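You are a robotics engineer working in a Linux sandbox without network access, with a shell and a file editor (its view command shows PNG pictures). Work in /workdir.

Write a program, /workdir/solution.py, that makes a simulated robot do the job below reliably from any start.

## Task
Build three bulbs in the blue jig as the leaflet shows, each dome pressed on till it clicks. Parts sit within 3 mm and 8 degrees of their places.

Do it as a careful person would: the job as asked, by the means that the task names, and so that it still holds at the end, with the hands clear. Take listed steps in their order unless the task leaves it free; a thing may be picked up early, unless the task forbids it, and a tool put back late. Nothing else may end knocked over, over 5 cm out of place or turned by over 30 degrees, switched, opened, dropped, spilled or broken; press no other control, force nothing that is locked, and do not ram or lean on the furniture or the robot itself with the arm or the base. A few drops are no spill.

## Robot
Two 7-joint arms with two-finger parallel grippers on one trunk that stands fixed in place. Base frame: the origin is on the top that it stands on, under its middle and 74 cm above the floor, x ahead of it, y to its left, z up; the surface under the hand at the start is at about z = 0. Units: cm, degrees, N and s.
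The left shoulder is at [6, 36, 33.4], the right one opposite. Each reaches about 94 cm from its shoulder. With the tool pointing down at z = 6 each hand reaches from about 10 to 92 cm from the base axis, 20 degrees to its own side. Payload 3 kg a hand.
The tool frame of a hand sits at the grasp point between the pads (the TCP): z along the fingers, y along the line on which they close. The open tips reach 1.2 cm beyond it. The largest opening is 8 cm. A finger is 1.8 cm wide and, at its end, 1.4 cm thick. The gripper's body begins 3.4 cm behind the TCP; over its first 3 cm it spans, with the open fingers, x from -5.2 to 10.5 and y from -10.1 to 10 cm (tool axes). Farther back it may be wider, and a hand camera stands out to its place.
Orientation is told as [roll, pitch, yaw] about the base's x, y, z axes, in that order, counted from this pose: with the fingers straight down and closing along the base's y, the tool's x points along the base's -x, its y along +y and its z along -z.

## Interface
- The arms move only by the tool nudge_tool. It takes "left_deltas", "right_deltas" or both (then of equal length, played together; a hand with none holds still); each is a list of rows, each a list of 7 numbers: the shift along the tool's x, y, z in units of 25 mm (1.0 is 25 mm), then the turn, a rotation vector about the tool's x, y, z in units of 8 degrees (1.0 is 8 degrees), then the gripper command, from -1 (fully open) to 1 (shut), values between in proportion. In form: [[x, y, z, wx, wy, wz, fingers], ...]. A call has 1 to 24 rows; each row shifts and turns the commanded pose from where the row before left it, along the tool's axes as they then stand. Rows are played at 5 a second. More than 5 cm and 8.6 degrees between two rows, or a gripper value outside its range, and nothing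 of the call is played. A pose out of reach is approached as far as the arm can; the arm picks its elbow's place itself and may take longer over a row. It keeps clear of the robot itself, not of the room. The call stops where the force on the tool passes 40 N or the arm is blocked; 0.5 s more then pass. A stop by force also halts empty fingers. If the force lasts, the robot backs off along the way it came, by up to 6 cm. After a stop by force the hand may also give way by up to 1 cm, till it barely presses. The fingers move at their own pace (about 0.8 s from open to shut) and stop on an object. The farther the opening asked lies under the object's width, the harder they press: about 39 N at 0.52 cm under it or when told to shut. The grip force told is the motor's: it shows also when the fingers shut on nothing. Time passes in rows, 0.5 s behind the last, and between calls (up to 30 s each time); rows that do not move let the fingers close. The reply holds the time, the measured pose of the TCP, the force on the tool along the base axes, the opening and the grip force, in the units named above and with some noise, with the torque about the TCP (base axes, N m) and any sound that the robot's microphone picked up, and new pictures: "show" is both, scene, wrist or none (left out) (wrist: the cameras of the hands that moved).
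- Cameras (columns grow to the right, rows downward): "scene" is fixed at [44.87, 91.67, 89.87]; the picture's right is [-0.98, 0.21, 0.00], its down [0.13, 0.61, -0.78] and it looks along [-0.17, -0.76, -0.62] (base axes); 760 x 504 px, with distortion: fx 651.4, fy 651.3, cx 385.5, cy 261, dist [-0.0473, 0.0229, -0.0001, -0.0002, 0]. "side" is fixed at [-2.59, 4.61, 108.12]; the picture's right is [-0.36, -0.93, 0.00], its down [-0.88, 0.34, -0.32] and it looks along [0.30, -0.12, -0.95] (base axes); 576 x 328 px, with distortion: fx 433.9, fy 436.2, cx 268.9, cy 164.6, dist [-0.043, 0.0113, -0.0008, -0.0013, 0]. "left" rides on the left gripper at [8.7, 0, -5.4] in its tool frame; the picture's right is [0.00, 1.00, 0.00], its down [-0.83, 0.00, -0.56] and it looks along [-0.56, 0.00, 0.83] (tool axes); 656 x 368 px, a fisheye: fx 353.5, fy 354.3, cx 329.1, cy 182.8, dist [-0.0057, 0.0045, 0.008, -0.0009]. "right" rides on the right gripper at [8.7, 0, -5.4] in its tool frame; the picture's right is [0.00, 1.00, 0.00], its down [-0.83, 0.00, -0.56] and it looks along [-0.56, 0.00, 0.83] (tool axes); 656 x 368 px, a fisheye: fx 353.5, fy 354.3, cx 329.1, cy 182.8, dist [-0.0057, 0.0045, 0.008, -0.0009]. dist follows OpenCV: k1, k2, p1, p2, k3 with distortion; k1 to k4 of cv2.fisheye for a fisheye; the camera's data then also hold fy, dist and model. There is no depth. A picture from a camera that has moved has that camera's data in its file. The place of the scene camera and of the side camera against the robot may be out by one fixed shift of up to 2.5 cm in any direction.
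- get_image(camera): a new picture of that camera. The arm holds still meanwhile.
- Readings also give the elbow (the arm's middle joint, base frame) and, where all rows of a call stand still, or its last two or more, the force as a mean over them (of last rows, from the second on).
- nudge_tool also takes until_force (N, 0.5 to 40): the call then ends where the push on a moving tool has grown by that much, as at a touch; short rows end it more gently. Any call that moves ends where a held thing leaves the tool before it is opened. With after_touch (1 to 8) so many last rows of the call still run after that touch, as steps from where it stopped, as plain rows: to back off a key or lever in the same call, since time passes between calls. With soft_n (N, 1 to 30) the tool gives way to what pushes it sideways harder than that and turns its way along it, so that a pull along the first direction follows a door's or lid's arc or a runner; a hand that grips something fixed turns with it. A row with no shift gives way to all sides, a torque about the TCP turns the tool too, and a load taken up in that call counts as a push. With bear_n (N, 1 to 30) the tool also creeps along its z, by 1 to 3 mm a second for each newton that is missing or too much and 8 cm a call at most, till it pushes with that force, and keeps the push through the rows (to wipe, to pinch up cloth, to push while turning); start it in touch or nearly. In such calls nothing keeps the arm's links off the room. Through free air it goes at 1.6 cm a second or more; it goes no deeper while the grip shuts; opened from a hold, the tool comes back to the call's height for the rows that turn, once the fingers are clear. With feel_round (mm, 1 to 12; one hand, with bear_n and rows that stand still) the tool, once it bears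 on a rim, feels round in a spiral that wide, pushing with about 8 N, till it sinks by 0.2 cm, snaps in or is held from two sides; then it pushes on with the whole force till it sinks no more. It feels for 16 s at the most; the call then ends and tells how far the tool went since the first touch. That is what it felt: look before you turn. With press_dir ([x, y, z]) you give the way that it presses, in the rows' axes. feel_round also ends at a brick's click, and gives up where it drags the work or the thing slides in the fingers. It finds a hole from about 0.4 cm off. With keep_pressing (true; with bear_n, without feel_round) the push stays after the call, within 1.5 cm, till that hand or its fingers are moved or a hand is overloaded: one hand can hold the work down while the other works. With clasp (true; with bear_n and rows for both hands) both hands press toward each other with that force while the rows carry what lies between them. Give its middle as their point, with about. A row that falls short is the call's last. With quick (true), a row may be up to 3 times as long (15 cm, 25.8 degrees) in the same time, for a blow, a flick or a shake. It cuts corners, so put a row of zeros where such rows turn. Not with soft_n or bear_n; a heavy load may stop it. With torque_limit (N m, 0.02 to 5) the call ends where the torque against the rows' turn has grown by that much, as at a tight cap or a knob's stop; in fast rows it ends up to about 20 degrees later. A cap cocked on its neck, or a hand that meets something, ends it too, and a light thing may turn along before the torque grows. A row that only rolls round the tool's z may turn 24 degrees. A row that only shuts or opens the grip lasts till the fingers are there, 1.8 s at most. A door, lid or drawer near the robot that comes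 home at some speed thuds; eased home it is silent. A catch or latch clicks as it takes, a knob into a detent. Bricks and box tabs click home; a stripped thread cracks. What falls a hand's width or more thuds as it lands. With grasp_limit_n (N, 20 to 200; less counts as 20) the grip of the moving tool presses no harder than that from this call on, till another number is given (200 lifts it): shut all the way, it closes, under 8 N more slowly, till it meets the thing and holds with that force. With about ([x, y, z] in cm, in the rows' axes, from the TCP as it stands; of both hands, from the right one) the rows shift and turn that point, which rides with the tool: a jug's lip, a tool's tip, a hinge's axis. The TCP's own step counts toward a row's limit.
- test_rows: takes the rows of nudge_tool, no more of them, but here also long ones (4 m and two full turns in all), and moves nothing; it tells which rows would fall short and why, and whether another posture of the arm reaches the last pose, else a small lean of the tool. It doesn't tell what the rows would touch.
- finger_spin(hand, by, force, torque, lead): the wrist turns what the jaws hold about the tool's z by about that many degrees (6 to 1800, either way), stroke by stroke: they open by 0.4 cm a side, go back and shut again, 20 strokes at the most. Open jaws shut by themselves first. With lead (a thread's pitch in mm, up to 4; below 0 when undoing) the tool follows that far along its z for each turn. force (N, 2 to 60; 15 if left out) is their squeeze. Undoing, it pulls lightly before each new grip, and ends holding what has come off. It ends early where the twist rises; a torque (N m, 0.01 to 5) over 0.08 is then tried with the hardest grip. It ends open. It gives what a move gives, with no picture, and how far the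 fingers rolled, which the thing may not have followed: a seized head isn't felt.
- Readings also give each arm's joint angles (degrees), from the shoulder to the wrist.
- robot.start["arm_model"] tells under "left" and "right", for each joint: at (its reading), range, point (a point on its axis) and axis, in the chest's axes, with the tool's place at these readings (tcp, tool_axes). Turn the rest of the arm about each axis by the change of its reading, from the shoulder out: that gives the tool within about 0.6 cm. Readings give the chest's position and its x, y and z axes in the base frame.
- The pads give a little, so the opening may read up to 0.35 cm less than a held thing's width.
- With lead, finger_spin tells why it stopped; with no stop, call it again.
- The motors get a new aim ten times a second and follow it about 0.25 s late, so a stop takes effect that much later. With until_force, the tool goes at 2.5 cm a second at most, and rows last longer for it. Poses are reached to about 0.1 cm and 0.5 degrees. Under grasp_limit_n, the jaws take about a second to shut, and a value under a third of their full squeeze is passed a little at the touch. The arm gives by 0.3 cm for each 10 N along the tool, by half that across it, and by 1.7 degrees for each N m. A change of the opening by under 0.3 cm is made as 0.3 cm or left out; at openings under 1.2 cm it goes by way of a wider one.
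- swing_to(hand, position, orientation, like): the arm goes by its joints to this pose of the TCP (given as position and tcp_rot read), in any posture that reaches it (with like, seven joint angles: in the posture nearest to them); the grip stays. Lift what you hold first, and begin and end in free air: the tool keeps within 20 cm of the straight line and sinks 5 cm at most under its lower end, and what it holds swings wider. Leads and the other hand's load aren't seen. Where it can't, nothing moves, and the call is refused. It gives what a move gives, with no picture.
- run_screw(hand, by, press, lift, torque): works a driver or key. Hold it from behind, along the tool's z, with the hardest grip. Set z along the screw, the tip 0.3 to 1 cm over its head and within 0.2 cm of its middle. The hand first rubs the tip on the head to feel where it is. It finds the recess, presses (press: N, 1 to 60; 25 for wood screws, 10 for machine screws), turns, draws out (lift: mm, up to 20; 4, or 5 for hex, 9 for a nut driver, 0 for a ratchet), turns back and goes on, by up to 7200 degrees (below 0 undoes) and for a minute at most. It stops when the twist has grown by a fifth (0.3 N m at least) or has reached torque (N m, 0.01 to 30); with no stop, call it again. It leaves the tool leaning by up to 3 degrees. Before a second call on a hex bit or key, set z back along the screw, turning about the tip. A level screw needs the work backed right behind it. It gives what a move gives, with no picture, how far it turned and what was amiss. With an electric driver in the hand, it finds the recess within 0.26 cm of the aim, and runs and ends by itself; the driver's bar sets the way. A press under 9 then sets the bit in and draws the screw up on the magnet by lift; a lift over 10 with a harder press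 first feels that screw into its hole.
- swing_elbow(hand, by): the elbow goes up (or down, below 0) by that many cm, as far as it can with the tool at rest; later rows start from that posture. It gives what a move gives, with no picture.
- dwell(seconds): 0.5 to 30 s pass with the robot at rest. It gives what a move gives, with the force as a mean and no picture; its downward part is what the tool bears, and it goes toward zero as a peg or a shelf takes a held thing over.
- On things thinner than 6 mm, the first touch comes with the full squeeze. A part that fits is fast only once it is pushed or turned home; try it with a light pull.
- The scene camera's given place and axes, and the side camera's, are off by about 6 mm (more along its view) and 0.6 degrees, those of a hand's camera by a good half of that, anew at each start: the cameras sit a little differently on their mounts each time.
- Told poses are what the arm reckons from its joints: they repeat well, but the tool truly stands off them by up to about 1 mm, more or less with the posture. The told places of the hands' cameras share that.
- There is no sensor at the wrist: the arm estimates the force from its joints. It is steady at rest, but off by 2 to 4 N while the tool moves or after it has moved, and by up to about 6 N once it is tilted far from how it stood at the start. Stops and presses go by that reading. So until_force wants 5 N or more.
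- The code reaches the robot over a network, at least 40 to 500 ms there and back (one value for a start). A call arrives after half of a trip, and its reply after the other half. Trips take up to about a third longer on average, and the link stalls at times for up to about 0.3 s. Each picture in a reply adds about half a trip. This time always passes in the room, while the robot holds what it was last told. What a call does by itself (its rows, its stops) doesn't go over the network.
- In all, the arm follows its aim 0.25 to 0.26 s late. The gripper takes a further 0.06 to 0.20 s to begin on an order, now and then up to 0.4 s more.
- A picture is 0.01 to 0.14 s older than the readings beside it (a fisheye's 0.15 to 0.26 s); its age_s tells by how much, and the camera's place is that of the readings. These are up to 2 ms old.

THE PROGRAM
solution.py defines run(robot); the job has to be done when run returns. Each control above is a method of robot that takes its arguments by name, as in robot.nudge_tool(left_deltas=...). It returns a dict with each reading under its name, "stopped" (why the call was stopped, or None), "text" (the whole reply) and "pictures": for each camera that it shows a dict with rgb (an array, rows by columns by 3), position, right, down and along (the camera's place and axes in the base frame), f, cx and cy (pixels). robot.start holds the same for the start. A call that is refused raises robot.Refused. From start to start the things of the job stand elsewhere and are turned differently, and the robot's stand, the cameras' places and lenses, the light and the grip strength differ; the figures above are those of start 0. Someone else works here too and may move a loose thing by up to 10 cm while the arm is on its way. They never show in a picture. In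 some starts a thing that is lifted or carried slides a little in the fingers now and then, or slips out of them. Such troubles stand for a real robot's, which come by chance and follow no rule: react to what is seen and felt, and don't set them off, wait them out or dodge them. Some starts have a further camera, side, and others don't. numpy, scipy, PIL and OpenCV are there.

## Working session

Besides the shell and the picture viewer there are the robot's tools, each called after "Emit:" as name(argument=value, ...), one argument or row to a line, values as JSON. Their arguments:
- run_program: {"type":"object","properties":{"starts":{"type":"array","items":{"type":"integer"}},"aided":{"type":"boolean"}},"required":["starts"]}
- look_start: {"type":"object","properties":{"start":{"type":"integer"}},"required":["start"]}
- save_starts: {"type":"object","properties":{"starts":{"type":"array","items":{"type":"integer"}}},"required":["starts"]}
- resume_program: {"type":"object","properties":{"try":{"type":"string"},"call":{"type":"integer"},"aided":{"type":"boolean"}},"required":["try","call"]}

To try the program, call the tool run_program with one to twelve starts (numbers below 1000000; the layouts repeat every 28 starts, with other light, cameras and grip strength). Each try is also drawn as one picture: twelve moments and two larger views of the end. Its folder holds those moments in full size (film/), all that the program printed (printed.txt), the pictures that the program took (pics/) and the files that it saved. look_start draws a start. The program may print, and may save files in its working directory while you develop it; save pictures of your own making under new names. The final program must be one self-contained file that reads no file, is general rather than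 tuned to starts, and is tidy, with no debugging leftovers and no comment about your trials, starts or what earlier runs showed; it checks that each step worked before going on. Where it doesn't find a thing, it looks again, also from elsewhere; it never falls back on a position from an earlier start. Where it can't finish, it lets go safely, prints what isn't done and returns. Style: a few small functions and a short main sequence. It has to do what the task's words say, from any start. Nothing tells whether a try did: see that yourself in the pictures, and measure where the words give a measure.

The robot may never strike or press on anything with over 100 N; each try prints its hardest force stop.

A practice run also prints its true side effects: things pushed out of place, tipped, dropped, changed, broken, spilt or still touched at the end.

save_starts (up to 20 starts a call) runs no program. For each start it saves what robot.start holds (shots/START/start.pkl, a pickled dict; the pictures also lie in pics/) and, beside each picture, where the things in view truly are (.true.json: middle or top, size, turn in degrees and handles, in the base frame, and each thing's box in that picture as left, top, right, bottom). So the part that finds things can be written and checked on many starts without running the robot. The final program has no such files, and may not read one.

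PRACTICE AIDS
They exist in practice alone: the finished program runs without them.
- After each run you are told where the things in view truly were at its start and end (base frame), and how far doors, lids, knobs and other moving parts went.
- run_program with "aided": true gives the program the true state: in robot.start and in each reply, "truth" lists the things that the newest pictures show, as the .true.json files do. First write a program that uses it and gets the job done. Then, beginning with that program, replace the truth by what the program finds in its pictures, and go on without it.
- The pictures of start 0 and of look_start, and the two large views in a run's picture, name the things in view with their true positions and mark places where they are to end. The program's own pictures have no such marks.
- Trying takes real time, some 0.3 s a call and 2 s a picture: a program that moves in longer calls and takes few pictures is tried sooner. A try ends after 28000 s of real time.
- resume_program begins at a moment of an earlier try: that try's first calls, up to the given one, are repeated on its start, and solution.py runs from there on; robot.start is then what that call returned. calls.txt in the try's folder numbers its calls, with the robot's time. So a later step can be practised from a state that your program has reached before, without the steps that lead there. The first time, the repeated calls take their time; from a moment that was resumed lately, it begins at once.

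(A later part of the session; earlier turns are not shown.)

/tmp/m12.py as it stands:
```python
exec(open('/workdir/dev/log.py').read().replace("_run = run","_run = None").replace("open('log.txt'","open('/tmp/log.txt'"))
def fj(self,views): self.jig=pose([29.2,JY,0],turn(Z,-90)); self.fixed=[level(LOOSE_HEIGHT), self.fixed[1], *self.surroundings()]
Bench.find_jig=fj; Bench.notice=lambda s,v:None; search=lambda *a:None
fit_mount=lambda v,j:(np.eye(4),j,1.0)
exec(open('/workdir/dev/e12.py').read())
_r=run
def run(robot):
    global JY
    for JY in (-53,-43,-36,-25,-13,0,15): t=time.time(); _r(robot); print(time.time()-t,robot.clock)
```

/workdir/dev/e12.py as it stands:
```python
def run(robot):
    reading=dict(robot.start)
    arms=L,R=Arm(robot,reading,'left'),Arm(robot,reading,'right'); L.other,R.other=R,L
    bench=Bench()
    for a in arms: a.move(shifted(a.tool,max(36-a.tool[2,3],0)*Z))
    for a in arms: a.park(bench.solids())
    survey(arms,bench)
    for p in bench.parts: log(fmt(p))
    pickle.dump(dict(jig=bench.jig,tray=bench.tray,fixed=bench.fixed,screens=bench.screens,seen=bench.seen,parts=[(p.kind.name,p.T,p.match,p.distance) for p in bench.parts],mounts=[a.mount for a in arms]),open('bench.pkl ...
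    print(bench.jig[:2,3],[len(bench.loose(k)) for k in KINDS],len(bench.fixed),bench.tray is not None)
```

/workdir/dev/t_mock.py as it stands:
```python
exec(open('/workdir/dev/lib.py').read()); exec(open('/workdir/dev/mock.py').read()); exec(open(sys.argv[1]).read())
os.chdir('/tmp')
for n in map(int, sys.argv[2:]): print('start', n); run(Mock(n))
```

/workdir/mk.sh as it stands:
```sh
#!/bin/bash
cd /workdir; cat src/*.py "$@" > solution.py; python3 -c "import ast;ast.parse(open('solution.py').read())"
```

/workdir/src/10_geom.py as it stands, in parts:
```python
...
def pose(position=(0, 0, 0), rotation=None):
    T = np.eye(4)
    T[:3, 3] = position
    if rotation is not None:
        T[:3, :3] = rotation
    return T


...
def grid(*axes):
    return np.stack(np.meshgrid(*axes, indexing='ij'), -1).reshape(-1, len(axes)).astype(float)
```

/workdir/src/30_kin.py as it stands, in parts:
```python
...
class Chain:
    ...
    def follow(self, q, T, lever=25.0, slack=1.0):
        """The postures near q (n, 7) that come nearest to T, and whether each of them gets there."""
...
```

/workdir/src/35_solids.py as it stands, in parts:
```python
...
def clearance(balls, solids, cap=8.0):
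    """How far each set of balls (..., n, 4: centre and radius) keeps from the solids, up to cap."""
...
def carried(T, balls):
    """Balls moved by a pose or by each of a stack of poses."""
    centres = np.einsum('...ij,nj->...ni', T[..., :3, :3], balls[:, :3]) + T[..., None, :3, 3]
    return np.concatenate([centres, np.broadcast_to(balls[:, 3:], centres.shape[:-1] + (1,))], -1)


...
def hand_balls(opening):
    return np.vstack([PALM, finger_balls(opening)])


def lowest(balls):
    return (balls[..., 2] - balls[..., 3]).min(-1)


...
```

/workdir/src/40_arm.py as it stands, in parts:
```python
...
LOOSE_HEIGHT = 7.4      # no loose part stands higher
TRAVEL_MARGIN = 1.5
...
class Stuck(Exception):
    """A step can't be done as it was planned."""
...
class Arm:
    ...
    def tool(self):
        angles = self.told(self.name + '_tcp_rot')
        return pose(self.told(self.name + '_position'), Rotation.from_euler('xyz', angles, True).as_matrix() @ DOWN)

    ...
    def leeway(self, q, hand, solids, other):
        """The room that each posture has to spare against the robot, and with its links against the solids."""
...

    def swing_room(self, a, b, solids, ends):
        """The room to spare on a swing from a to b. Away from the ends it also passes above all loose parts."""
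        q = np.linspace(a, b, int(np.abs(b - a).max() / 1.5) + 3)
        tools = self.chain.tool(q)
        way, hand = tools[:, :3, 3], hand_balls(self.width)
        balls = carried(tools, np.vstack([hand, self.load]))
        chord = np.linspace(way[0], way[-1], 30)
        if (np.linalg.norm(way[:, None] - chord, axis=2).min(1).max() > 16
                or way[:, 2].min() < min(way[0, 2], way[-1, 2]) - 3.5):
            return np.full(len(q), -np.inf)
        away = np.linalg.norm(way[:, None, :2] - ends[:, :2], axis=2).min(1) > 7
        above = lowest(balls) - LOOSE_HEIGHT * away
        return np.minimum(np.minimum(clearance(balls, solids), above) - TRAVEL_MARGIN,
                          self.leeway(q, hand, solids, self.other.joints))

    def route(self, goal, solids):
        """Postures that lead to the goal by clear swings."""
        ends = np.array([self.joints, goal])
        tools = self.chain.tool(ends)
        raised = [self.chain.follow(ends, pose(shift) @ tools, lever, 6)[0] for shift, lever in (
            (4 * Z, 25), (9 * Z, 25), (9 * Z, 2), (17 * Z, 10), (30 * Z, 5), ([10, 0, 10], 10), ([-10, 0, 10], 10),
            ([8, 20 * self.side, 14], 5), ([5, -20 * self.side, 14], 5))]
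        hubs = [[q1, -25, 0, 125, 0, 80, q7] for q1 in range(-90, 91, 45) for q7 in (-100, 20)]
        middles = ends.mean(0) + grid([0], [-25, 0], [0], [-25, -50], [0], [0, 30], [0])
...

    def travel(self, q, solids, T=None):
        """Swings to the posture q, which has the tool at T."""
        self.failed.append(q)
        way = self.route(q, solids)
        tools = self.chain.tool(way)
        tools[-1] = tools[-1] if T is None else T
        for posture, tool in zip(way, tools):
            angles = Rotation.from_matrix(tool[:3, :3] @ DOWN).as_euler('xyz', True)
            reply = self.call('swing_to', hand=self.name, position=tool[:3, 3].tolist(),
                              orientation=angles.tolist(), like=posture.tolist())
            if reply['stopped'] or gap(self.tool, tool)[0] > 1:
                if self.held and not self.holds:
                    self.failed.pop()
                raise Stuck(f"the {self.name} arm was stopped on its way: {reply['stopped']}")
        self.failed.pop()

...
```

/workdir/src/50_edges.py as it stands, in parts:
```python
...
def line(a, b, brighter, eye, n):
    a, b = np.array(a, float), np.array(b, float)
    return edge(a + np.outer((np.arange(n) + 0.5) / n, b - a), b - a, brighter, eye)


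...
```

```bash
cd /workdir && python3 - <<'EOF'
p='/workdir/src/40_arm.py'; s=open(p).read()
i=s.index("    def route(self"); j=s.index("    def travel(")
s=s[:i]+'''    def waypoints(self, ends, scattered):
        """The two end postures, and others by way of which the arm might get from one to the other."""
        tools = self.chain.tool(ends)
        raised = [self.chain.follow(ends, pose(shift) @ tools, lever, 6)[0] for shift, lever in (
            (4 * Z, 25), (9 * Z, 25), (9 * Z, 2), (17 * Z, 10), (30 * Z, 5), ([10, 0, 10], 10), ([-10, 0, 10], 10),
            ([8, 20 * self.side, 14], 5), ([5, -20 * self.side, 14], 5))]
        hubs = [[q1, -25, 0, 125, 0, 80, q7] for q1 in range(-90, 91, 45) for q7 in (-100, 20)]
        middles = ends.mean(0) + grid([0], [-25, 0], [0], [-25, -50], [0], [0, 30], [0])
        shares = np.clip(np.linspace(-0.5, 1.5, scattered), 0, 1)[:, None]
        anywhere = ends[0] + shares * (ends[1] - ends[0]) + np.random.default_rng(0).normal(0, 22, (scattered, 7))
        return np.vstack([ends, np.clip(np.vstack([*raised, hubs, middles, anywhere]),
                                        self.chain.low + 2, self.chain.high - 2)])

    def route(self, goal, solids):
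        """Postures that lead to the goal by clear swings."""
        for scattered in (0, 100):
            nodes = self.waypoints(np.array([self.joints, goal]), scattered)
            ends = self.chain.tool(nodes[:2])[:, :3, 3]
            room = self.room(nodes, solids, ends)
            nodes = nodes[(room > min(0, *room[:2]) - 0.1)]
            places = self.chain.tool(nodes)[:, :3, 3]
            cost = 1 + np.abs(nodes[:, None] - nodes).max(2) / 90 + np.linalg.norm(places[:, None] - places, axis=2) / 25
            clear = set()
            for _ in range(300):
                before = dijkstra(cost, indices=1, return_predecessors=True)[1]
                path = [0]
                while path[-1] not in (1, -9999):
                    path.append(before[path[-1]])
                if path[-1] != 1:
                    break
                for i, j in set(zip(path, path[1:])) - clear:
                    least = min(0, room[0] if i == 0 else 0, room[1] if j == 1 else 0) - 0.1
                    if self.swing_room(nodes[i], nodes[j], solids, ends) < least:
                        cost[i, j] = cost[j, i] = 0
                        break
                    clear.add((i, j))
                else:
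                    return nodes[path[1:]]
        raise Stuck('there is no clear way')

'''+s[j:]
i=s.index("    def swing_room("); j=s.index("    def waypoints(")
s=s[:i]+'''    def room(self, q, solids, ends):
        """The room to spare in each posture on the way. Away from the ends it keeps above all loose parts."""
        tools, hand = self.chain.tool(q), hand_balls(self.width)
        balls = carried(tools, np.vstack([hand, self.load]))
        away = np.linalg.norm(tools[:, None, :2, 3] - ends[:, :2], axis=2).min(1) > 7
        return np.minimum(np.minimum(clearance(balls, solids), lowest(balls) - LOOSE_HEIGHT * away) - TRAVEL_MARGIN,
                          self.leeway(q, hand, solids, self.other.joints) + 0.7)

    def swing_room(self, a, b, solids, ends):
        """The least room on a swing from a to b, if the tool keeps near enough to the straight line."""
        q = np.linspace(a, b, int(np.abs(b - a).max() / 1.5) + 3)
        way = self.chain.tool(q)[:, :3, 3]
        chord = np.linspace(way[0], way[-1], 30)
        if (np.linalg.norm(way[:, None] - chord, axis=2).min(1).max() > 16
                or way[:, 2].min() < min(way[0, 2], way[-1, 2]) - 3.5):
            return -np.inf
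        return self.room(q, solids, ends).min()

'''+s[j:]
open(p,'w').write(s)
EOF
python3 dev/t_mock.py /tmp/m12.py 0 | grep -v pic; grep -c pic /tmp/log.txt; grep -v pic /tmp/log.txt | grep ROUTE | cut -c1-200; ./mk.sh dev/e12.py dev/log.py && echo built
```

```text
start 0
[ 29.2 -53. ] [0, 0, 0, 0] 9 True
5.744916677474976 82.35740866215295
[ 29.2 -43. ] [0, 0, 0, 0] 9 True
5.179140567779541 170.97660379437482
[ 29.2 -36. ] [0, 0, 0, 0] 9 True
5.600675344467163 255.67966771144893
[ 29.2 -25. ] [0, 0, 0, 0] 9 True
4.178593397140503 340.97373869094463
[ 29.2 -13. ] [0, 0, 0, 0] 9 True
3.646986484527588 423.3088313741161
[29.2  0. ] [0, 0, 0, 0] 9 True
3.3059520721435547 499.431228923641
[29.2 15. ] [0, 0, 0, 0] 9 True
3.320345640182495 563.1703799702356
91
  20   31.0    NO ROUTE left [  49.73   46.61   25.48   77.57  -30.28   28.45 -101.  ] [  53.09   68.65   30.43   64.86  -32.88   13.64 -167.  ] [ 35.67 -41.65  24.63  29.57 -47.46  12.15]
 130  187.5    NO ROUTE left [-80.   -11.25   0.   100.91   0.    70.34  -0.  ] [-149.69  -76.6  -106.46   70.44  -71.76   79.75  -35.  ] [ 15.65  90.77  58.04  31.03 -34.18  13.28]
built
```

Emit:
run_program(
  starts=[56,57,58,59,60,61,62,63,64,65,66,67],
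  aided=true,
)

```text
start 56: the program ran to its end; ended at 112 s after 64 calls; force stops 0; side effects: none; picture: runs/012_start56/film.png
truly, at the start (base frame, cm): bulb body middle [48.7, 8.7, 3.4], turned -147.0 degrees; bulb driver middle [7.5, 7.7, 1.5], turned -10.0 degrees; diode plate middle [20.5, -26.7, 0.7], turned -174.0 degrees; bulb body middle [22.2, 26.7, 4.0], turned 54.0 degrees; bulb driver middle [29.5, 19.6, 2.1], turned 80.0 degrees; diode plate middle [19.6, -49.1, 0.7], turned -68.0 degrees; bulb body middle [19.4, -9.3, 3.4], turned -141.0 degrees; bulb driver middle [25.8, 13.8, 2.1], turned 21.0 degrees; diode plate middle [15.1, -62.6, 0.7], turned 139.0 degrees; opal dome middle [33.4, -32.1, 2.1], turned -107.0 degrees; opal dome middle [42.2, -12.7, 2.1], turned -163.0 degrees; opal dome middle [34.9, -53.4, 2.1], turned -72.0 degrees; leaflet middle [59.6, -18.6, 13.3], turned -92.0 degrees
truly, at the end (base frame, cm): bulb body middle [48.7, 8.7, 3.4], turned -147.0 degrees; bulb driver middle [7.5, 7.7, 1.5], turned -10.0 degrees; diode plate middle [20.5, -26.7, 0.7], turned -174.0 degrees; bulb body middle [22.2, 26.7, 4.0], turned 54.0 degrees; bulb driver middle [29.5, 19.6, 2.1], turned 80.0 degrees; diode plate middle [19.6, -49.1, 0.7], turned -68.0 degrees; bulb body middle [19.4, -9.3, 3.4], turned -141.0 degrees; bulb driver middle [25.8, 13.8, 2.1], turned 21.0 degrees; diode plate middle [15.1, -62.6, 0.7], turned 139.0 degrees; opal dome middle [33.4, -32.1, 2.1], turned -107.0 degrees; opal dome middle [42.2, -12.7, 2.1], turned -163.0 degrees; opal dome middle [34.9, -53.4, 2.1], turned -72.0 degrees; leaflet middle [59.6, -18.6, 13.3], turned -92.0 degrees
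[ 29.13 -12.94] [3, 3, 3, 3] 11 True

start 57: the program ran to its end; ended at 91 s after 58 calls; force stops 0; side effects: none; picture: runs/012_start57/film.png
truly, at the start (base frame, cm): bulb body middle [18.4, 4.2, 3.4], turned -85.0 degrees; bulb driver middle [46.6, -21.0, 1.5], turned 167.0 degrees; diode plate middle [40.2, -25.3, 0.7], turned -142.0 degrees; bulb body middle [42.6, 3.5, 3.4], turned -177.0 degrees; bulb driver middle [9.1, 14.7, 1.5], turned -56.0 degrees; diode plate middle [20.0, -54.0, 0.7], turned -141.0 degrees; bulb body middle [26.6, 21.5, 3.4], turned 66.0 degrees; bulb driver middle [28.0, 6.6, 2.1], turned 98.0 degrees; diode plate middle [19.1, -32.5, 0.7], turned -147.0 degrees; opal dome middle [15.4, -23.4, 2.1], turned 173.0 degrees; opal dome middle [41.5, -41.4, 2.1], turned -128.0 degrees; opal dome middle [30.9, -41.4, 2.1], turned 59.0 degrees; leaflet middle [60.1, -16.6, 13.3], turned -86.0 degrees
truly, at the end (base frame, cm): bulb body middle [18.4, 4.2, 3.4], turned -85.0 degrees; bulb driver middle [46.6, -21.0, 1.5], turned 167.0 degrees; diode plate middle [40.2, -25.3, 0.7], turned -142.0 degrees; bulb body middle [42.6, 3.5, 3.4], turned -177.0 degrees; bulb driver middle [9.1, 14.7, 1.5], turned -56.0 degrees; diode plate middle [20.0, -54.0, 0.7], turned -141.0 degrees; bulb body middle [26.6, 21.5, 3.4], turned 66.0 degrees; bulb driver middle [28.0, 6.6, 2.1], turned 98.0 degrees; diode plate middle [19.1, -32.5, 0.7], turned -147.0 degrees; opal dome middle [15.4, -23.4, 2.1], turned 173.0 degrees; opal dome middle [41.5, -41.4, 2.1], turned -128.0 degrees; opal dome middle [30.9, -41.4, 2.1], turned 59.0 degrees; scrap tray middle [32.2, 36.0, 1.5], turned -90.0 degrees; leaflet middle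 [60.1, -16.6, 13.3], turned -86.0 degrees
[ 29.26 -22.99] [3, 3, 3, 3] 11 True

start 58: the program ran to its end; ended at 111 s after 59 calls; force stops 0; side effects: none; picture: runs/012_start58/film.png
truly, at the start (base frame, cm): bulb body middle [50.8, 42.7, 3.4], turned -103.0 degrees; bulb driver middle [32.4, 30.1, 2.1], turned 158.0 degrees; diode plate middle [43.4, 5.6, 0.7], turned 179.0 degrees; bulb body middle [50.4, 30.8, 3.4], turned -31.0 degrees; bulb driver middle [42.1, 38.6, 1.5], turned 39.0 degrees; diode plate middle [12.4, 1.2, 0.7], turned 20.0 degrees; bulb body middle [13.4, 24.8, 3.4], turned 113.0 degrees; bulb driver middle [41.7, 53.8, 1.5], turned 53.0 degrees; diode plate middle [2.4, -23.8, 0.7], turned 141.0 degrees; opal dome middle [38.9, -4.0, 2.1], turned -25.0 degrees; opal dome middle [21.4, -9.4, 2.1], turned 52.0 degrees; opal dome middle [28.6, -26.1, 2.1], turned -102.0 degrees; scrap tray middle [32.2, 66.0, 1.5], turned -90.0 degrees; leaflet middle [59.9, 2.4, 13.3], turned -93.0 degrees; frosted lens middle [29.2, 93.0, 11.2], turned -90.0 degrees; screw barrel middle [29.2, 93.0, 8.9], turned -90.0 degrees
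truly, at the end (base frame, cm): bulb body middle [50.8, 42.7, 3.4], turned -103.0 degrees; bulb driver middle [32.4, 30.1, 2.1], turned 158.0 degrees; diode plate middle [43.4, 5.6, 0.7], turned 179.0 degrees; bulb body middle [50.4, 30.8, 3.4], turned -31.0 degrees; bulb driver middle [42.1, 38.6, 1.5], turned 39.0 degrees; diode plate middle [12.4, 1.2, 0.7], turned 20.0 degrees; bulb body middle [13.4, 24.8, 3.4], turned 113.0 degrees; bulb driver middle [41.7, 53.8, 1.5], turned 53.0 degrees; diode plate middle [2.4, -23.8, 0.7], turned 141.0 degrees; opal dome middle [38.9, -4.0, 2.1], turned -25.0 degrees; opal dome middle [21.4, -9.4, 2.1], turned 52.0 degrees; opal dome middle [28.6, -26.1, 2.1], turned -102.0 degrees; scrap tray middle [32.2, 66.0, 1.5], turned -90.0 degrees
[29.27  7.04] [3, 3, 3, 3] 11 True

start 59: the program ran to its end; ended at 116 s after 62 calls; force stops 0; side effects: none; picture: runs/012_start59/film.png
truly, at the start (base frame, cm): bulb body middle [28.5, 25.9, 4.0], turned 14.0 degrees; bulb driver middle [26.8, 40.4, 1.5], turned 130.0 degrees; diode plate middle [23.2, 3.9, 0.7], turned -101.0 degrees; bulb body middle [12.9, 0.5, 3.4], turned 83.0 degrees; bulb driver middle [41.3, 7.8, 1.5], turned 111.0 degrees; diode plate middle [14.8, -10.5, 0.7], turned -103.0 degrees; bulb body middle [46.4, 23.8, 3.4], turned -1.0 degrees; bulb driver middle [40.4, 33.7, 1.5], turned -28.0 degrees; diode plate middle [44.9, -17.3, 0.7], turned 164.0 degrees; opal dome middle [27.0, -22.8, 2.1], turned 172.0 degrees; opal dome middle [23.9, -49.5, 2.1], turned -53.0 degrees; opal dome middle [17.4, -23.4, 2.1], turned 172.0 degrees; leaflet middle [62.2, -12.6, 13.3], turned -90.0 degrees; scrap tray middle [32.2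, 56.0, 1.5], turned -90.0 degrees
truly, at the end (base frame, cm): bulb body middle [28.5, 25.9, 4.0], turned 14.0 degrees; bulb driver middle [26.8, 40.4, 1.5], turned 130.0 degrees; diode plate middle [23.2, 3.9, 0.7], turned -101.0 degrees; bulb body middle [12.9, 0.5, 3.4], turned 83.0 degrees; bulb driver middle [41.3, 7.8, 1.5], turned 111.0 degrees; diode plate middle [14.8, -10.5, 0.7], turned -103.0 degrees; bulb body middle [46.4, 23.8, 3.4], turned -1.0 degrees; bulb driver middle [40.4, 33.7, 1.5], turned -28.0 degrees; diode plate middle [44.9, -17.3, 0.7], turned 164.0 degrees; opal dome middle [27.0, -22.8, 2.1], turned 172.0 degrees; opal dome middle [23.9, -49.5, 2.1], turned -53.0 degrees; opal dome middle [17.4, -23.4, 2.1], turned 172.0 degrees; leaflet middle [62.2, -12.6, 13.3], turned -90.0 degrees
[29.18 -2.97] [3, 3, 3, 3] 11 True

start 60: the program ran to its end; ended at 97 s after 58 calls; force stops 0; side effects: none; picture: runs/012_start60/film.png
truly, at the start (base frame, cm): bulb body middle [39.4, -4.5, 3.4], turned 85.0 degrees; bulb driver middle [28.4, 24.3, 2.1], turned 84.0 degrees; diode plate middle [21.1, -38.9, 0.7], turned 30.0 degrees; bulb body middle [22.6, 9.9, 4.0], turned -180.0 degrees; bulb driver middle [16.3, 4.3, 1.5], turned 129.0 degrees; diode plate middle [39.2, -58.5, 0.7], turned 56.0 degrees; bulb body middle [16.0, -9.3, 3.4], turned -91.0 degrees; bulb driver middle [33.1, -5.1, 1.5], turned 110.0 degrees; diode plate middle [30.6, -46.3, 0.7], turned -91.0 degrees; opal dome middle [40.2, -22.1, 2.1], turned -43.0 degrees; opal dome middle [6.9, -16.5, 2.1], turned -79.0 degrees; opal dome middle [39.9, -37.2, 2.1], turned -161.0 degrees; leaflet middle [56.1, -0.2, 13.3], turned -90.0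 degrees
truly, at the end (base frame, cm): bulb body middle [39.4, -4.5, 3.4], turned 85.0 degrees; bulb driver middle [28.4, 24.3, 2.1], turned 84.0 degrees; diode plate middle [21.1, -38.9, 0.7], turned 30.0 degrees; bulb body middle [22.6, 9.9, 4.0], turned -180.0 degrees; bulb driver middle [16.3, 4.3, 1.5], turned 129.0 degrees; diode plate middle [39.2, -58.5, 0.7], turned 56.0 degrees; bulb body middle [16.0, -9.3, 3.4], turned -91.0 degrees; bulb driver middle [33.1, -5.1, 1.5], turned 110.0 degrees; diode plate middle [30.6, -46.3, 0.7], turned -91.0 degrees; opal dome middle [40.2, -22.1, 2.1], turned -43.0 degrees; opal dome middle [6.9, -16.5, 2.1], turned -79.0 degrees; opal dome middle [39.9, -37.2, 2.1], turned -161.0 degrees; leaflet middle [56.1, -0.2, 13.3], turned -90.0 degrees; scrap tray middle [32.2, 46.0, 1.5], turned -90.0 degrees
[ 29.22 -12.99] [3, 3, 3, 3] 11 True

start 61: the program ran to its end; ended at 93 s after 55 calls; force stops 0; side effects: none; picture: runs/012_start61/film.png
truly, at the start (base frame, cm): bulb body middle [33.1, 26.3, 3.4], turned -43.0 degrees; bulb driver middle [31.0, -3.7, 1.5], turned -27.0 degrees; diode plate middle [46.0, -52.9, 0.7], turned 176.0 degrees; bulb body middle [8.0, -14.3, 3.4], turned 58.0 degrees; bulb driver middle [19.1, 22.4, 2.1], turned 50.0 degrees; diode plate middle [36.4, -51.3, 0.7], turned 94.0 degrees; bulb body middle [2.2, 17.5, 3.4], turned -175.0 degrees; bulb driver middle [35.8, -1.0, 1.5], turned 153.0 degrees; diode plate middle [5.3, -23.0, 0.7], turned 170.0 degrees; opal dome middle [38.6, -25.4, 2.1], turned 163.0 degrees; opal dome middle [36.1, -34.8, 2.1], turned -164.0 degrees; opal dome middle [19.0, -57.9, 2.1], turned 136.0 degrees; leaflet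 middle [56.3, -16.3, 13.3], turned -91.0 degrees
truly, at the end (base frame, cm): bulb body middle [33.1, 26.3, 3.4], turned -43.0 degrees; bulb driver middle [31.0, -3.7, 1.5], turned -27.0 degrees; diode plate middle [46.0, -52.9, 0.7], turned 176.0 degrees; bulb body middle [8.0, -14.3, 3.4], turned 58.0 degrees; bulb driver middle [19.1, 22.4, 2.1], turned 50.0 degrees; diode plate middle [36.4, -51.3, 0.7], turned 94.0 degrees; bulb body middle [2.2, 17.5, 3.4], turned -175.0 degrees; bulb driver middle [35.8, -1.0, 1.5], turned 153.0 degrees; diode plate middle [5.3, -23.0, 0.7], turned 170.0 degrees; opal dome middle [38.6, -25.4, 2.1], turned 163.0 degrees; opal dome middle [36.1, -34.8, 2.1], turned -164.0 degrees; opal dome middle [19.0, -57.9, 2.1], turned 136.0 degrees; scrap tray middle [27.2, 41.0, 1.5], turned -90.0 degrees
[ 24.2  -17.92] [3, 3, 3, 3] 11 True

start 62: the program ran to its end; ended at 103 s after 63 calls; force stops 0; side effects: none; picture: runs/012_start62/film.png
truly, at the start (base frame, cm): bulb body middle [34.7, -24.6, 4.0], turned -144.0 degrees; bulb driver middle [21.9, -15.8, 2.1], turned 125.0 degrees; diode plate middle [17.1, -82.9, 0.7], turned -119.0 degrees; bulb body middle [12.7, -22.3, 3.4], turned 27.0 degrees; bulb driver middle [35.3, -46.5, 1.5], turned 53.0 degrees; diode plate middle [28.2, -76.5, 0.7], turned -6.0 degrees; bulb body middle [42.5, -41.5, 3.4], turned 72.0 degrees; bulb driver middle [34.8, -35.3, 1.5], turned 122.0 degrees; diode plate middle [35.6, -61.5, 0.7], turned -163.0 degrees; opal dome middle [17.7, -67.1, 2.1], turned -142.0 degrees; opal dome middle [45.7, -82.4, 2.1], turned 3.0 degrees; opal dome middle [33.5, -90.7, 2.1], turned 75.0 degrees; leaflet middle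 [61.1, -30.9, 13.3], turned -92.0 degrees
truly, at the end (base frame, cm): bulb body middle [34.7, -24.6, 4.0], turned -144.0 degrees; bulb driver middle [21.9, -15.8, 2.1], turned 125.0 degrees; diode plate middle [17.1, -82.9, 0.7], turned -119.0 degrees; bulb body middle [12.7, -22.3, 3.4], turned 27.0 degrees; bulb driver middle [35.3, -46.5, 1.5], turned 53.0 degrees; diode plate middle [28.2, -76.5, 0.7], turned -6.0 degrees; bulb body middle [42.5, -41.5, 3.4], turned 72.0 degrees; bulb driver middle [34.8, -35.3, 1.5], turned 122.0 degrees; diode plate middle [35.6, -61.5, 0.7], turned -163.0 degrees; opal dome middle [17.7, -67.1, 2.1], turned -142.0 degrees; opal dome middle [45.7, -82.4, 2.1], turned 3.0 degrees; opal dome middle [33.5, -90.7, 2.1], turned 75.0 degrees; scrap tray middle [32.2, 16.0, 1.5], turned -90.0 degrees; leaflet middle [61.1, -30.9, 13.3], turned -92.0 degrees
[ 29.24 -42.97] [3, 3, 3, 3] 11 True

start 63: the program ran to its end; ended at 124 s after 60 calls; force stops 0; side effects: none; picture: runs/012_start63/film.png
truly, at the start (base frame, cm): bulb body middle [23.7, 14.7, 3.4], turned -107.0 degrees; bulb driver middle [42.9, 47.9, 1.5], turned -132.0 degrees; diode plate middle [35.4, -14.6, 0.7], turned 128.0 degrees; bulb body middle [36.6, 17.9, 3.4], turned 59.0 degrees; bulb driver middle [37.3, 9.4, 1.5], turned 29.0 degrees; diode plate middle [24.5, -25.4, 0.7], turned 106.0 degrees; bulb body middle [14.7, 25.2, 3.4], turned -92.0 degrees; bulb driver middle [45.2, 35.9, 1.5], turned 89.0 degrees; diode plate middle [12.3, 1.4, 0.7], turned 116.0 degrees; opal dome middle [22.6, -37.9, 2.1], turned -84.0 degrees; opal dome middle [42.9, -33.1, 2.1], turned -142.0 degrees; opal dome middle [37.8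, -1.6, 2.1], turned -107.0 degrees; leaflet middle [58.2, -3.2, 13.3], turned -100.0 degrees
truly, at the end (base frame, cm): bulb body middle [23.7, 14.7, 3.4], turned -107.0 degrees; bulb driver middle [42.9, 47.9, 1.5], turned -132.0 degrees; diode plate middle [35.4, -14.6, 0.7], turned 128.0 degrees; bulb body middle [36.6, 17.9, 3.4], turned 59.0 degrees; bulb driver middle [37.3, 9.4, 1.5], turned 29.0 degrees; diode plate middle [24.5, -25.4, 0.7], turned 106.0 degrees; bulb body middle [14.7, 25.2, 3.4], turned -92.0 degrees; bulb driver middle [45.2, 35.9, 1.5], turned 89.0 degrees; diode plate middle [12.3, 1.4, 0.7], turned 116.0 degrees; opal dome middle [22.6, -37.9, 2.1], turned -84.0 degrees; opal dome middle [42.9, -33.1, 2.1], turned -142.0 degrees; opal dome middle [37.8, -1.6, 2.1], turned -107.0 degrees; scrap tray middle [32.2, 66.0, 1.5], turned -90.0 degrees
[29.07  6.99] [3, 3, 3, 3] 11 True

start 64: the program ran to its end; ended at 112 s after 63 calls; force stops 0; side effects: none; picture: runs/012_start64/film.png
truly, at the start (base frame, cm): bulb body middle [11.4, -6.8, 3.4], turned -177.0 degrees; bulb driver middle [40.7, -5.0, 1.5], turned -128.0 degrees; diode plate middle [21.5, -44.2, 0.7], turned 109.0 degrees; bulb body middle [42.8, -42.1, 3.4], turned 116.0 degrees; bulb driver middle [16.5, -51.2, 1.5], turned -131.0 degrees; diode plate middle [7.0, -69.2, 0.7], turned -125.0 degrees; bulb body middle [44.3, -21.6, 3.4], turned -138.0 degrees; bulb driver middle [13.3, -27.1, 1.5], turned -2.0 degrees; diode plate middle [7.2, -52.9, 0.7], turned -146.0 degrees; opal dome middle [38.6, -31.0, 2.1], turned -112.0 degrees; opal dome middle [40.7, -68.9, 2.1], turned -124.0 degrees; opal dome middle [50.8, -73.6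, 2.1], turned 20.0 degrees; scrap tray middle [32.2, 16.0, 1.5], turned -90.0 degrees; leaflet middle [61.2, -41.7, 13.3], turned -89.0 degrees
truly, at the end (base frame, cm): bulb body middle [11.4, -6.8, 3.4], turned -177.0 degrees; bulb driver middle [40.7, -5.0, 1.5], turned -128.0 degrees; diode plate middle [21.5, -44.2, 0.7], turned 109.0 degrees; bulb body middle [42.8, -42.1, 3.4], turned 116.0 degrees; bulb driver middle [16.5, -51.2, 1.5], turned -131.0 degrees; diode plate middle [7.0, -69.2, 0.7], turned -125.0 degrees; bulb body middle [44.3, -21.6, 3.4], turned -138.0 degrees; bulb driver middle [13.3, -27.1, 1.5], turned -2.0 degrees; diode plate middle [7.2, -52.9, 0.7], turned -146.0 degrees; opal dome middle [38.6, -31.0, 2.1], turned -112.0 degrees; opal dome middle [40.7, -68.9, 2.1], turned -124.0 degrees; opal dome middle [50.8, -73.6, 2.1], turned 20.0 degrees; scrap tray middle [32.2, 16.0, 1.5], turned -90.0 degrees
[ 29.25 -43.02] [3, 3, 3, 3] 11 True

start 65: the program ran to its end; ended at 116 s after 62 calls; force stops 0; side effects: none; picture: runs/012_start65/film.png
truly, at the start (base frame, cm): bulb body middle [44.8, 7.6, 3.4], turned -104.0 degrees; bulb driver middle [35.0, 30.8, 1.5], turned 151.0 degrees; diode plate middle [41.4, -22.7, 0.7], turned -106.0 degrees; bulb body middle [40.0, -7.8, 3.4], turned -98.0 degrees; bulb driver middle [32.1, 25.5, 2.1], turned -4.0 degrees; diode plate middle [26.3, -35.4, 0.7], turned -1.0 degrees; bulb body middle [15.3, 4.9, 3.4], turned 31.0 degrees; bulb driver middle [25.8, 35.0, 1.5], turned 11.0 degrees; diode plate middle [36.0, -63.6, 0.7], turned -83.0 degrees; opal dome middle [14.2, -9.3, 2.1], turned -154.0 degrees; opal dome middle [9.6, -20.4, 2.1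], turned 157.0 degrees; opal dome middle [41.6, -40.6, 2.1], turned 143.0 degrees; leaflet middle [60.9, -7.6, 13.3], turned -90.0 degrees
truly, at the end (base frame, cm): bulb body middle [44.8, 7.6, 3.4], turned -104.0 degrees; bulb driver middle [35.0, 30.8, 1.5], turned 151.0 degrees; diode plate middle [41.4, -22.7, 0.7], turned -106.0 degrees; bulb body middle [40.0, -7.8, 3.4], turned -98.0 degrees; bulb driver middle [32.1, 25.5, 2.1], turned -4.0 degrees; diode plate middle [26.3, -35.4, 0.7], turned -1.0 degrees; bulb body middle [15.3, 4.9, 3.4], turned 31.0 degrees; bulb driver middle [25.8, 35.0, 1.5], turned 11.0 degrees; diode plate middle [36.0, -63.6, 0.7], turned -83.0 degrees; opal dome middle [14.2, -9.3, 2.1], turned -154.0 degrees; opal dome middle [9.6, -20.4, 2.1], turned 157.0 degrees; opal dome middle [41.6, -40.6, 2.1], turned 143.0 degrees; leaflet middle [60.9, -7.6, 13.3], turned -90.0 degrees
[ 29.2  -13.03] [3, 3, 3, 3] 11 True

start 66: the program ran to its end; ended at 119 s after 59 calls; force stops 0; side effects: none; picture: runs/012_start66/film.png
truly, at the start (base frame, cm): bulb body middle [17.5, -10.2, 3.4], turned 3.0 degrees; bulb driver middle [43.6, 5.7, 1.5], turned 56.0 degrees; diode plate middle [22.8, -19.0, 0.7], turned -47.0 degrees; bulb body middle [27.0, 21.1, 4.0], turned -87.0 degrees; bulb driver middle [32.7, 21.7, 2.1], turned -117.0 degrees; diode plate middle [12.4, -18.3, 0.7], turned 171.0 degrees; bulb body middle [49.6, 16.2, 3.4], turned 165.0 degrees; bulb driver middle [17.9, -4.0, 1.5], turned 155.0 degrees; diode plate middle [16.4, -43.7, 0.7], turned 109.0 degrees; opal dome middle [3.7, -20.5, 2.1], turned 165.0 degrees; opal dome middle [39.5, -26.5, 2.1], turned -164.0 degrees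; opal dome middle [45.0, -42.0, 2.1], turned 44.0 degrees; leaflet middle [58.9, -13.2, 13.3], turned -90.0 degrees
truly, at the end (base frame, cm): bulb body middle [17.5, -10.2, 3.4], turned 3.0 degrees; bulb driver middle [43.6, 5.7, 1.5], turned 56.0 degrees; diode plate middle [22.8, -19.0, 0.7], turned -47.0 degrees; bulb body middle [27.0, 21.1, 4.0], turned -87.0 degrees; bulb driver middle [32.7, 21.7, 2.1], turned -117.0 degrees; diode plate middle [12.4, -18.3, 0.7], turned 171.0 degrees; bulb body middle [49.6, 16.2, 3.4], turned 165.0 degrees; bulb driver middle [17.9, -4.0, 1.5], turned 155.0 degrees; diode plate middle [16.4, -43.7, 0.7], turned 109.0 degrees; opal dome middle [3.7, -20.5, 2.1], turned 165.0 degrees; opal dome middle [39.5, -26.5, 2.1], turned -164.0 degrees; opal dome middle [45.0, -42.0, 2.1], turned 44.0 degrees; scrap tray middle [32.2, 46.0, 1.5], turned -90.0 degrees
[ 29.2  -13.07] [3, 3, 3, 3] 11 True

start 67: the program ran to its end; ended at 88 s after 56 calls; force stops 0; side effects: none; picture: runs/012_start67/film.png
truly, at the start (base frame, cm): bulb body middle [42.4, -28.9, 3.4], turned 176.0 degrees; bulb driver middle [38.3, -10.4, 0.5], turned 118.0 degrees; diode plate middle [8.6, -55.8, 0.7], turned 151.0 degrees; bulb body middle [28.4, -19.6, 4.0], turned -176.0 degrees; bulb driver middle [15.7, -44.1, 1.5], turned 50.0 degrees; diode plate middle [17.2, -52.2, 0.7], turned 16.0 degrees; bulb body middle [35.4, -58.2, 3.4], turned 27.0 degrees; bulb driver middle [16.9, -6.5, 1.5], turned 153.0 degrees; diode plate middle [37.7, -94.6, 0.7], turned -118.0 degrees; opal dome middle [42.2, -41.7, 2.1], turned -140.0 degrees; opal dome middle [18.2, -63.7, 2.1], turned -7.0 degrees; opal dome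 middle [7.9, -86.1, 2.1], turned 38.0 degrees; scrap tray middle [32.2, 6.0, 1.5], turned -90.0 degrees
truly, at the end (base frame, cm): bulb body middle [42.4, -28.9, 3.4], turned 176.0 degrees; bulb driver middle [38.3, -10.4, 0.5], turned 118.0 degrees; diode plate middle [8.6, -55.8, 0.7], turned 151.0 degrees; bulb body middle [28.4, -19.6, 4.0], turned -176.0 degrees; bulb driver middle [15.7, -44.1, 1.5], turned 50.0 degrees; diode plate middle [17.2, -52.2, 0.7], turned 16.0 degrees; bulb body middle [35.4, -58.2, 3.4], turned 27.0 degrees; bulb driver middle [16.9, -6.5, 1.5], turned 153.0 degrees; diode plate middle [37.7, -94.6, 0.7], turned -118.0 degrees; opal dome middle [42.2, -41.7, 2.1], turned -140.0 degrees; opal dome middle [18.2, -63.7, 2.1], turned -7.0 degrees; opal dome middle [7.9, -86.1, 2.1], turned 38.0 degrees; scrap tray middle [32.2, 6.0, 1.5], turned -90.0 degrees
[ 29.16 -53.01] [3, 3, 3, 3] 11 True
```

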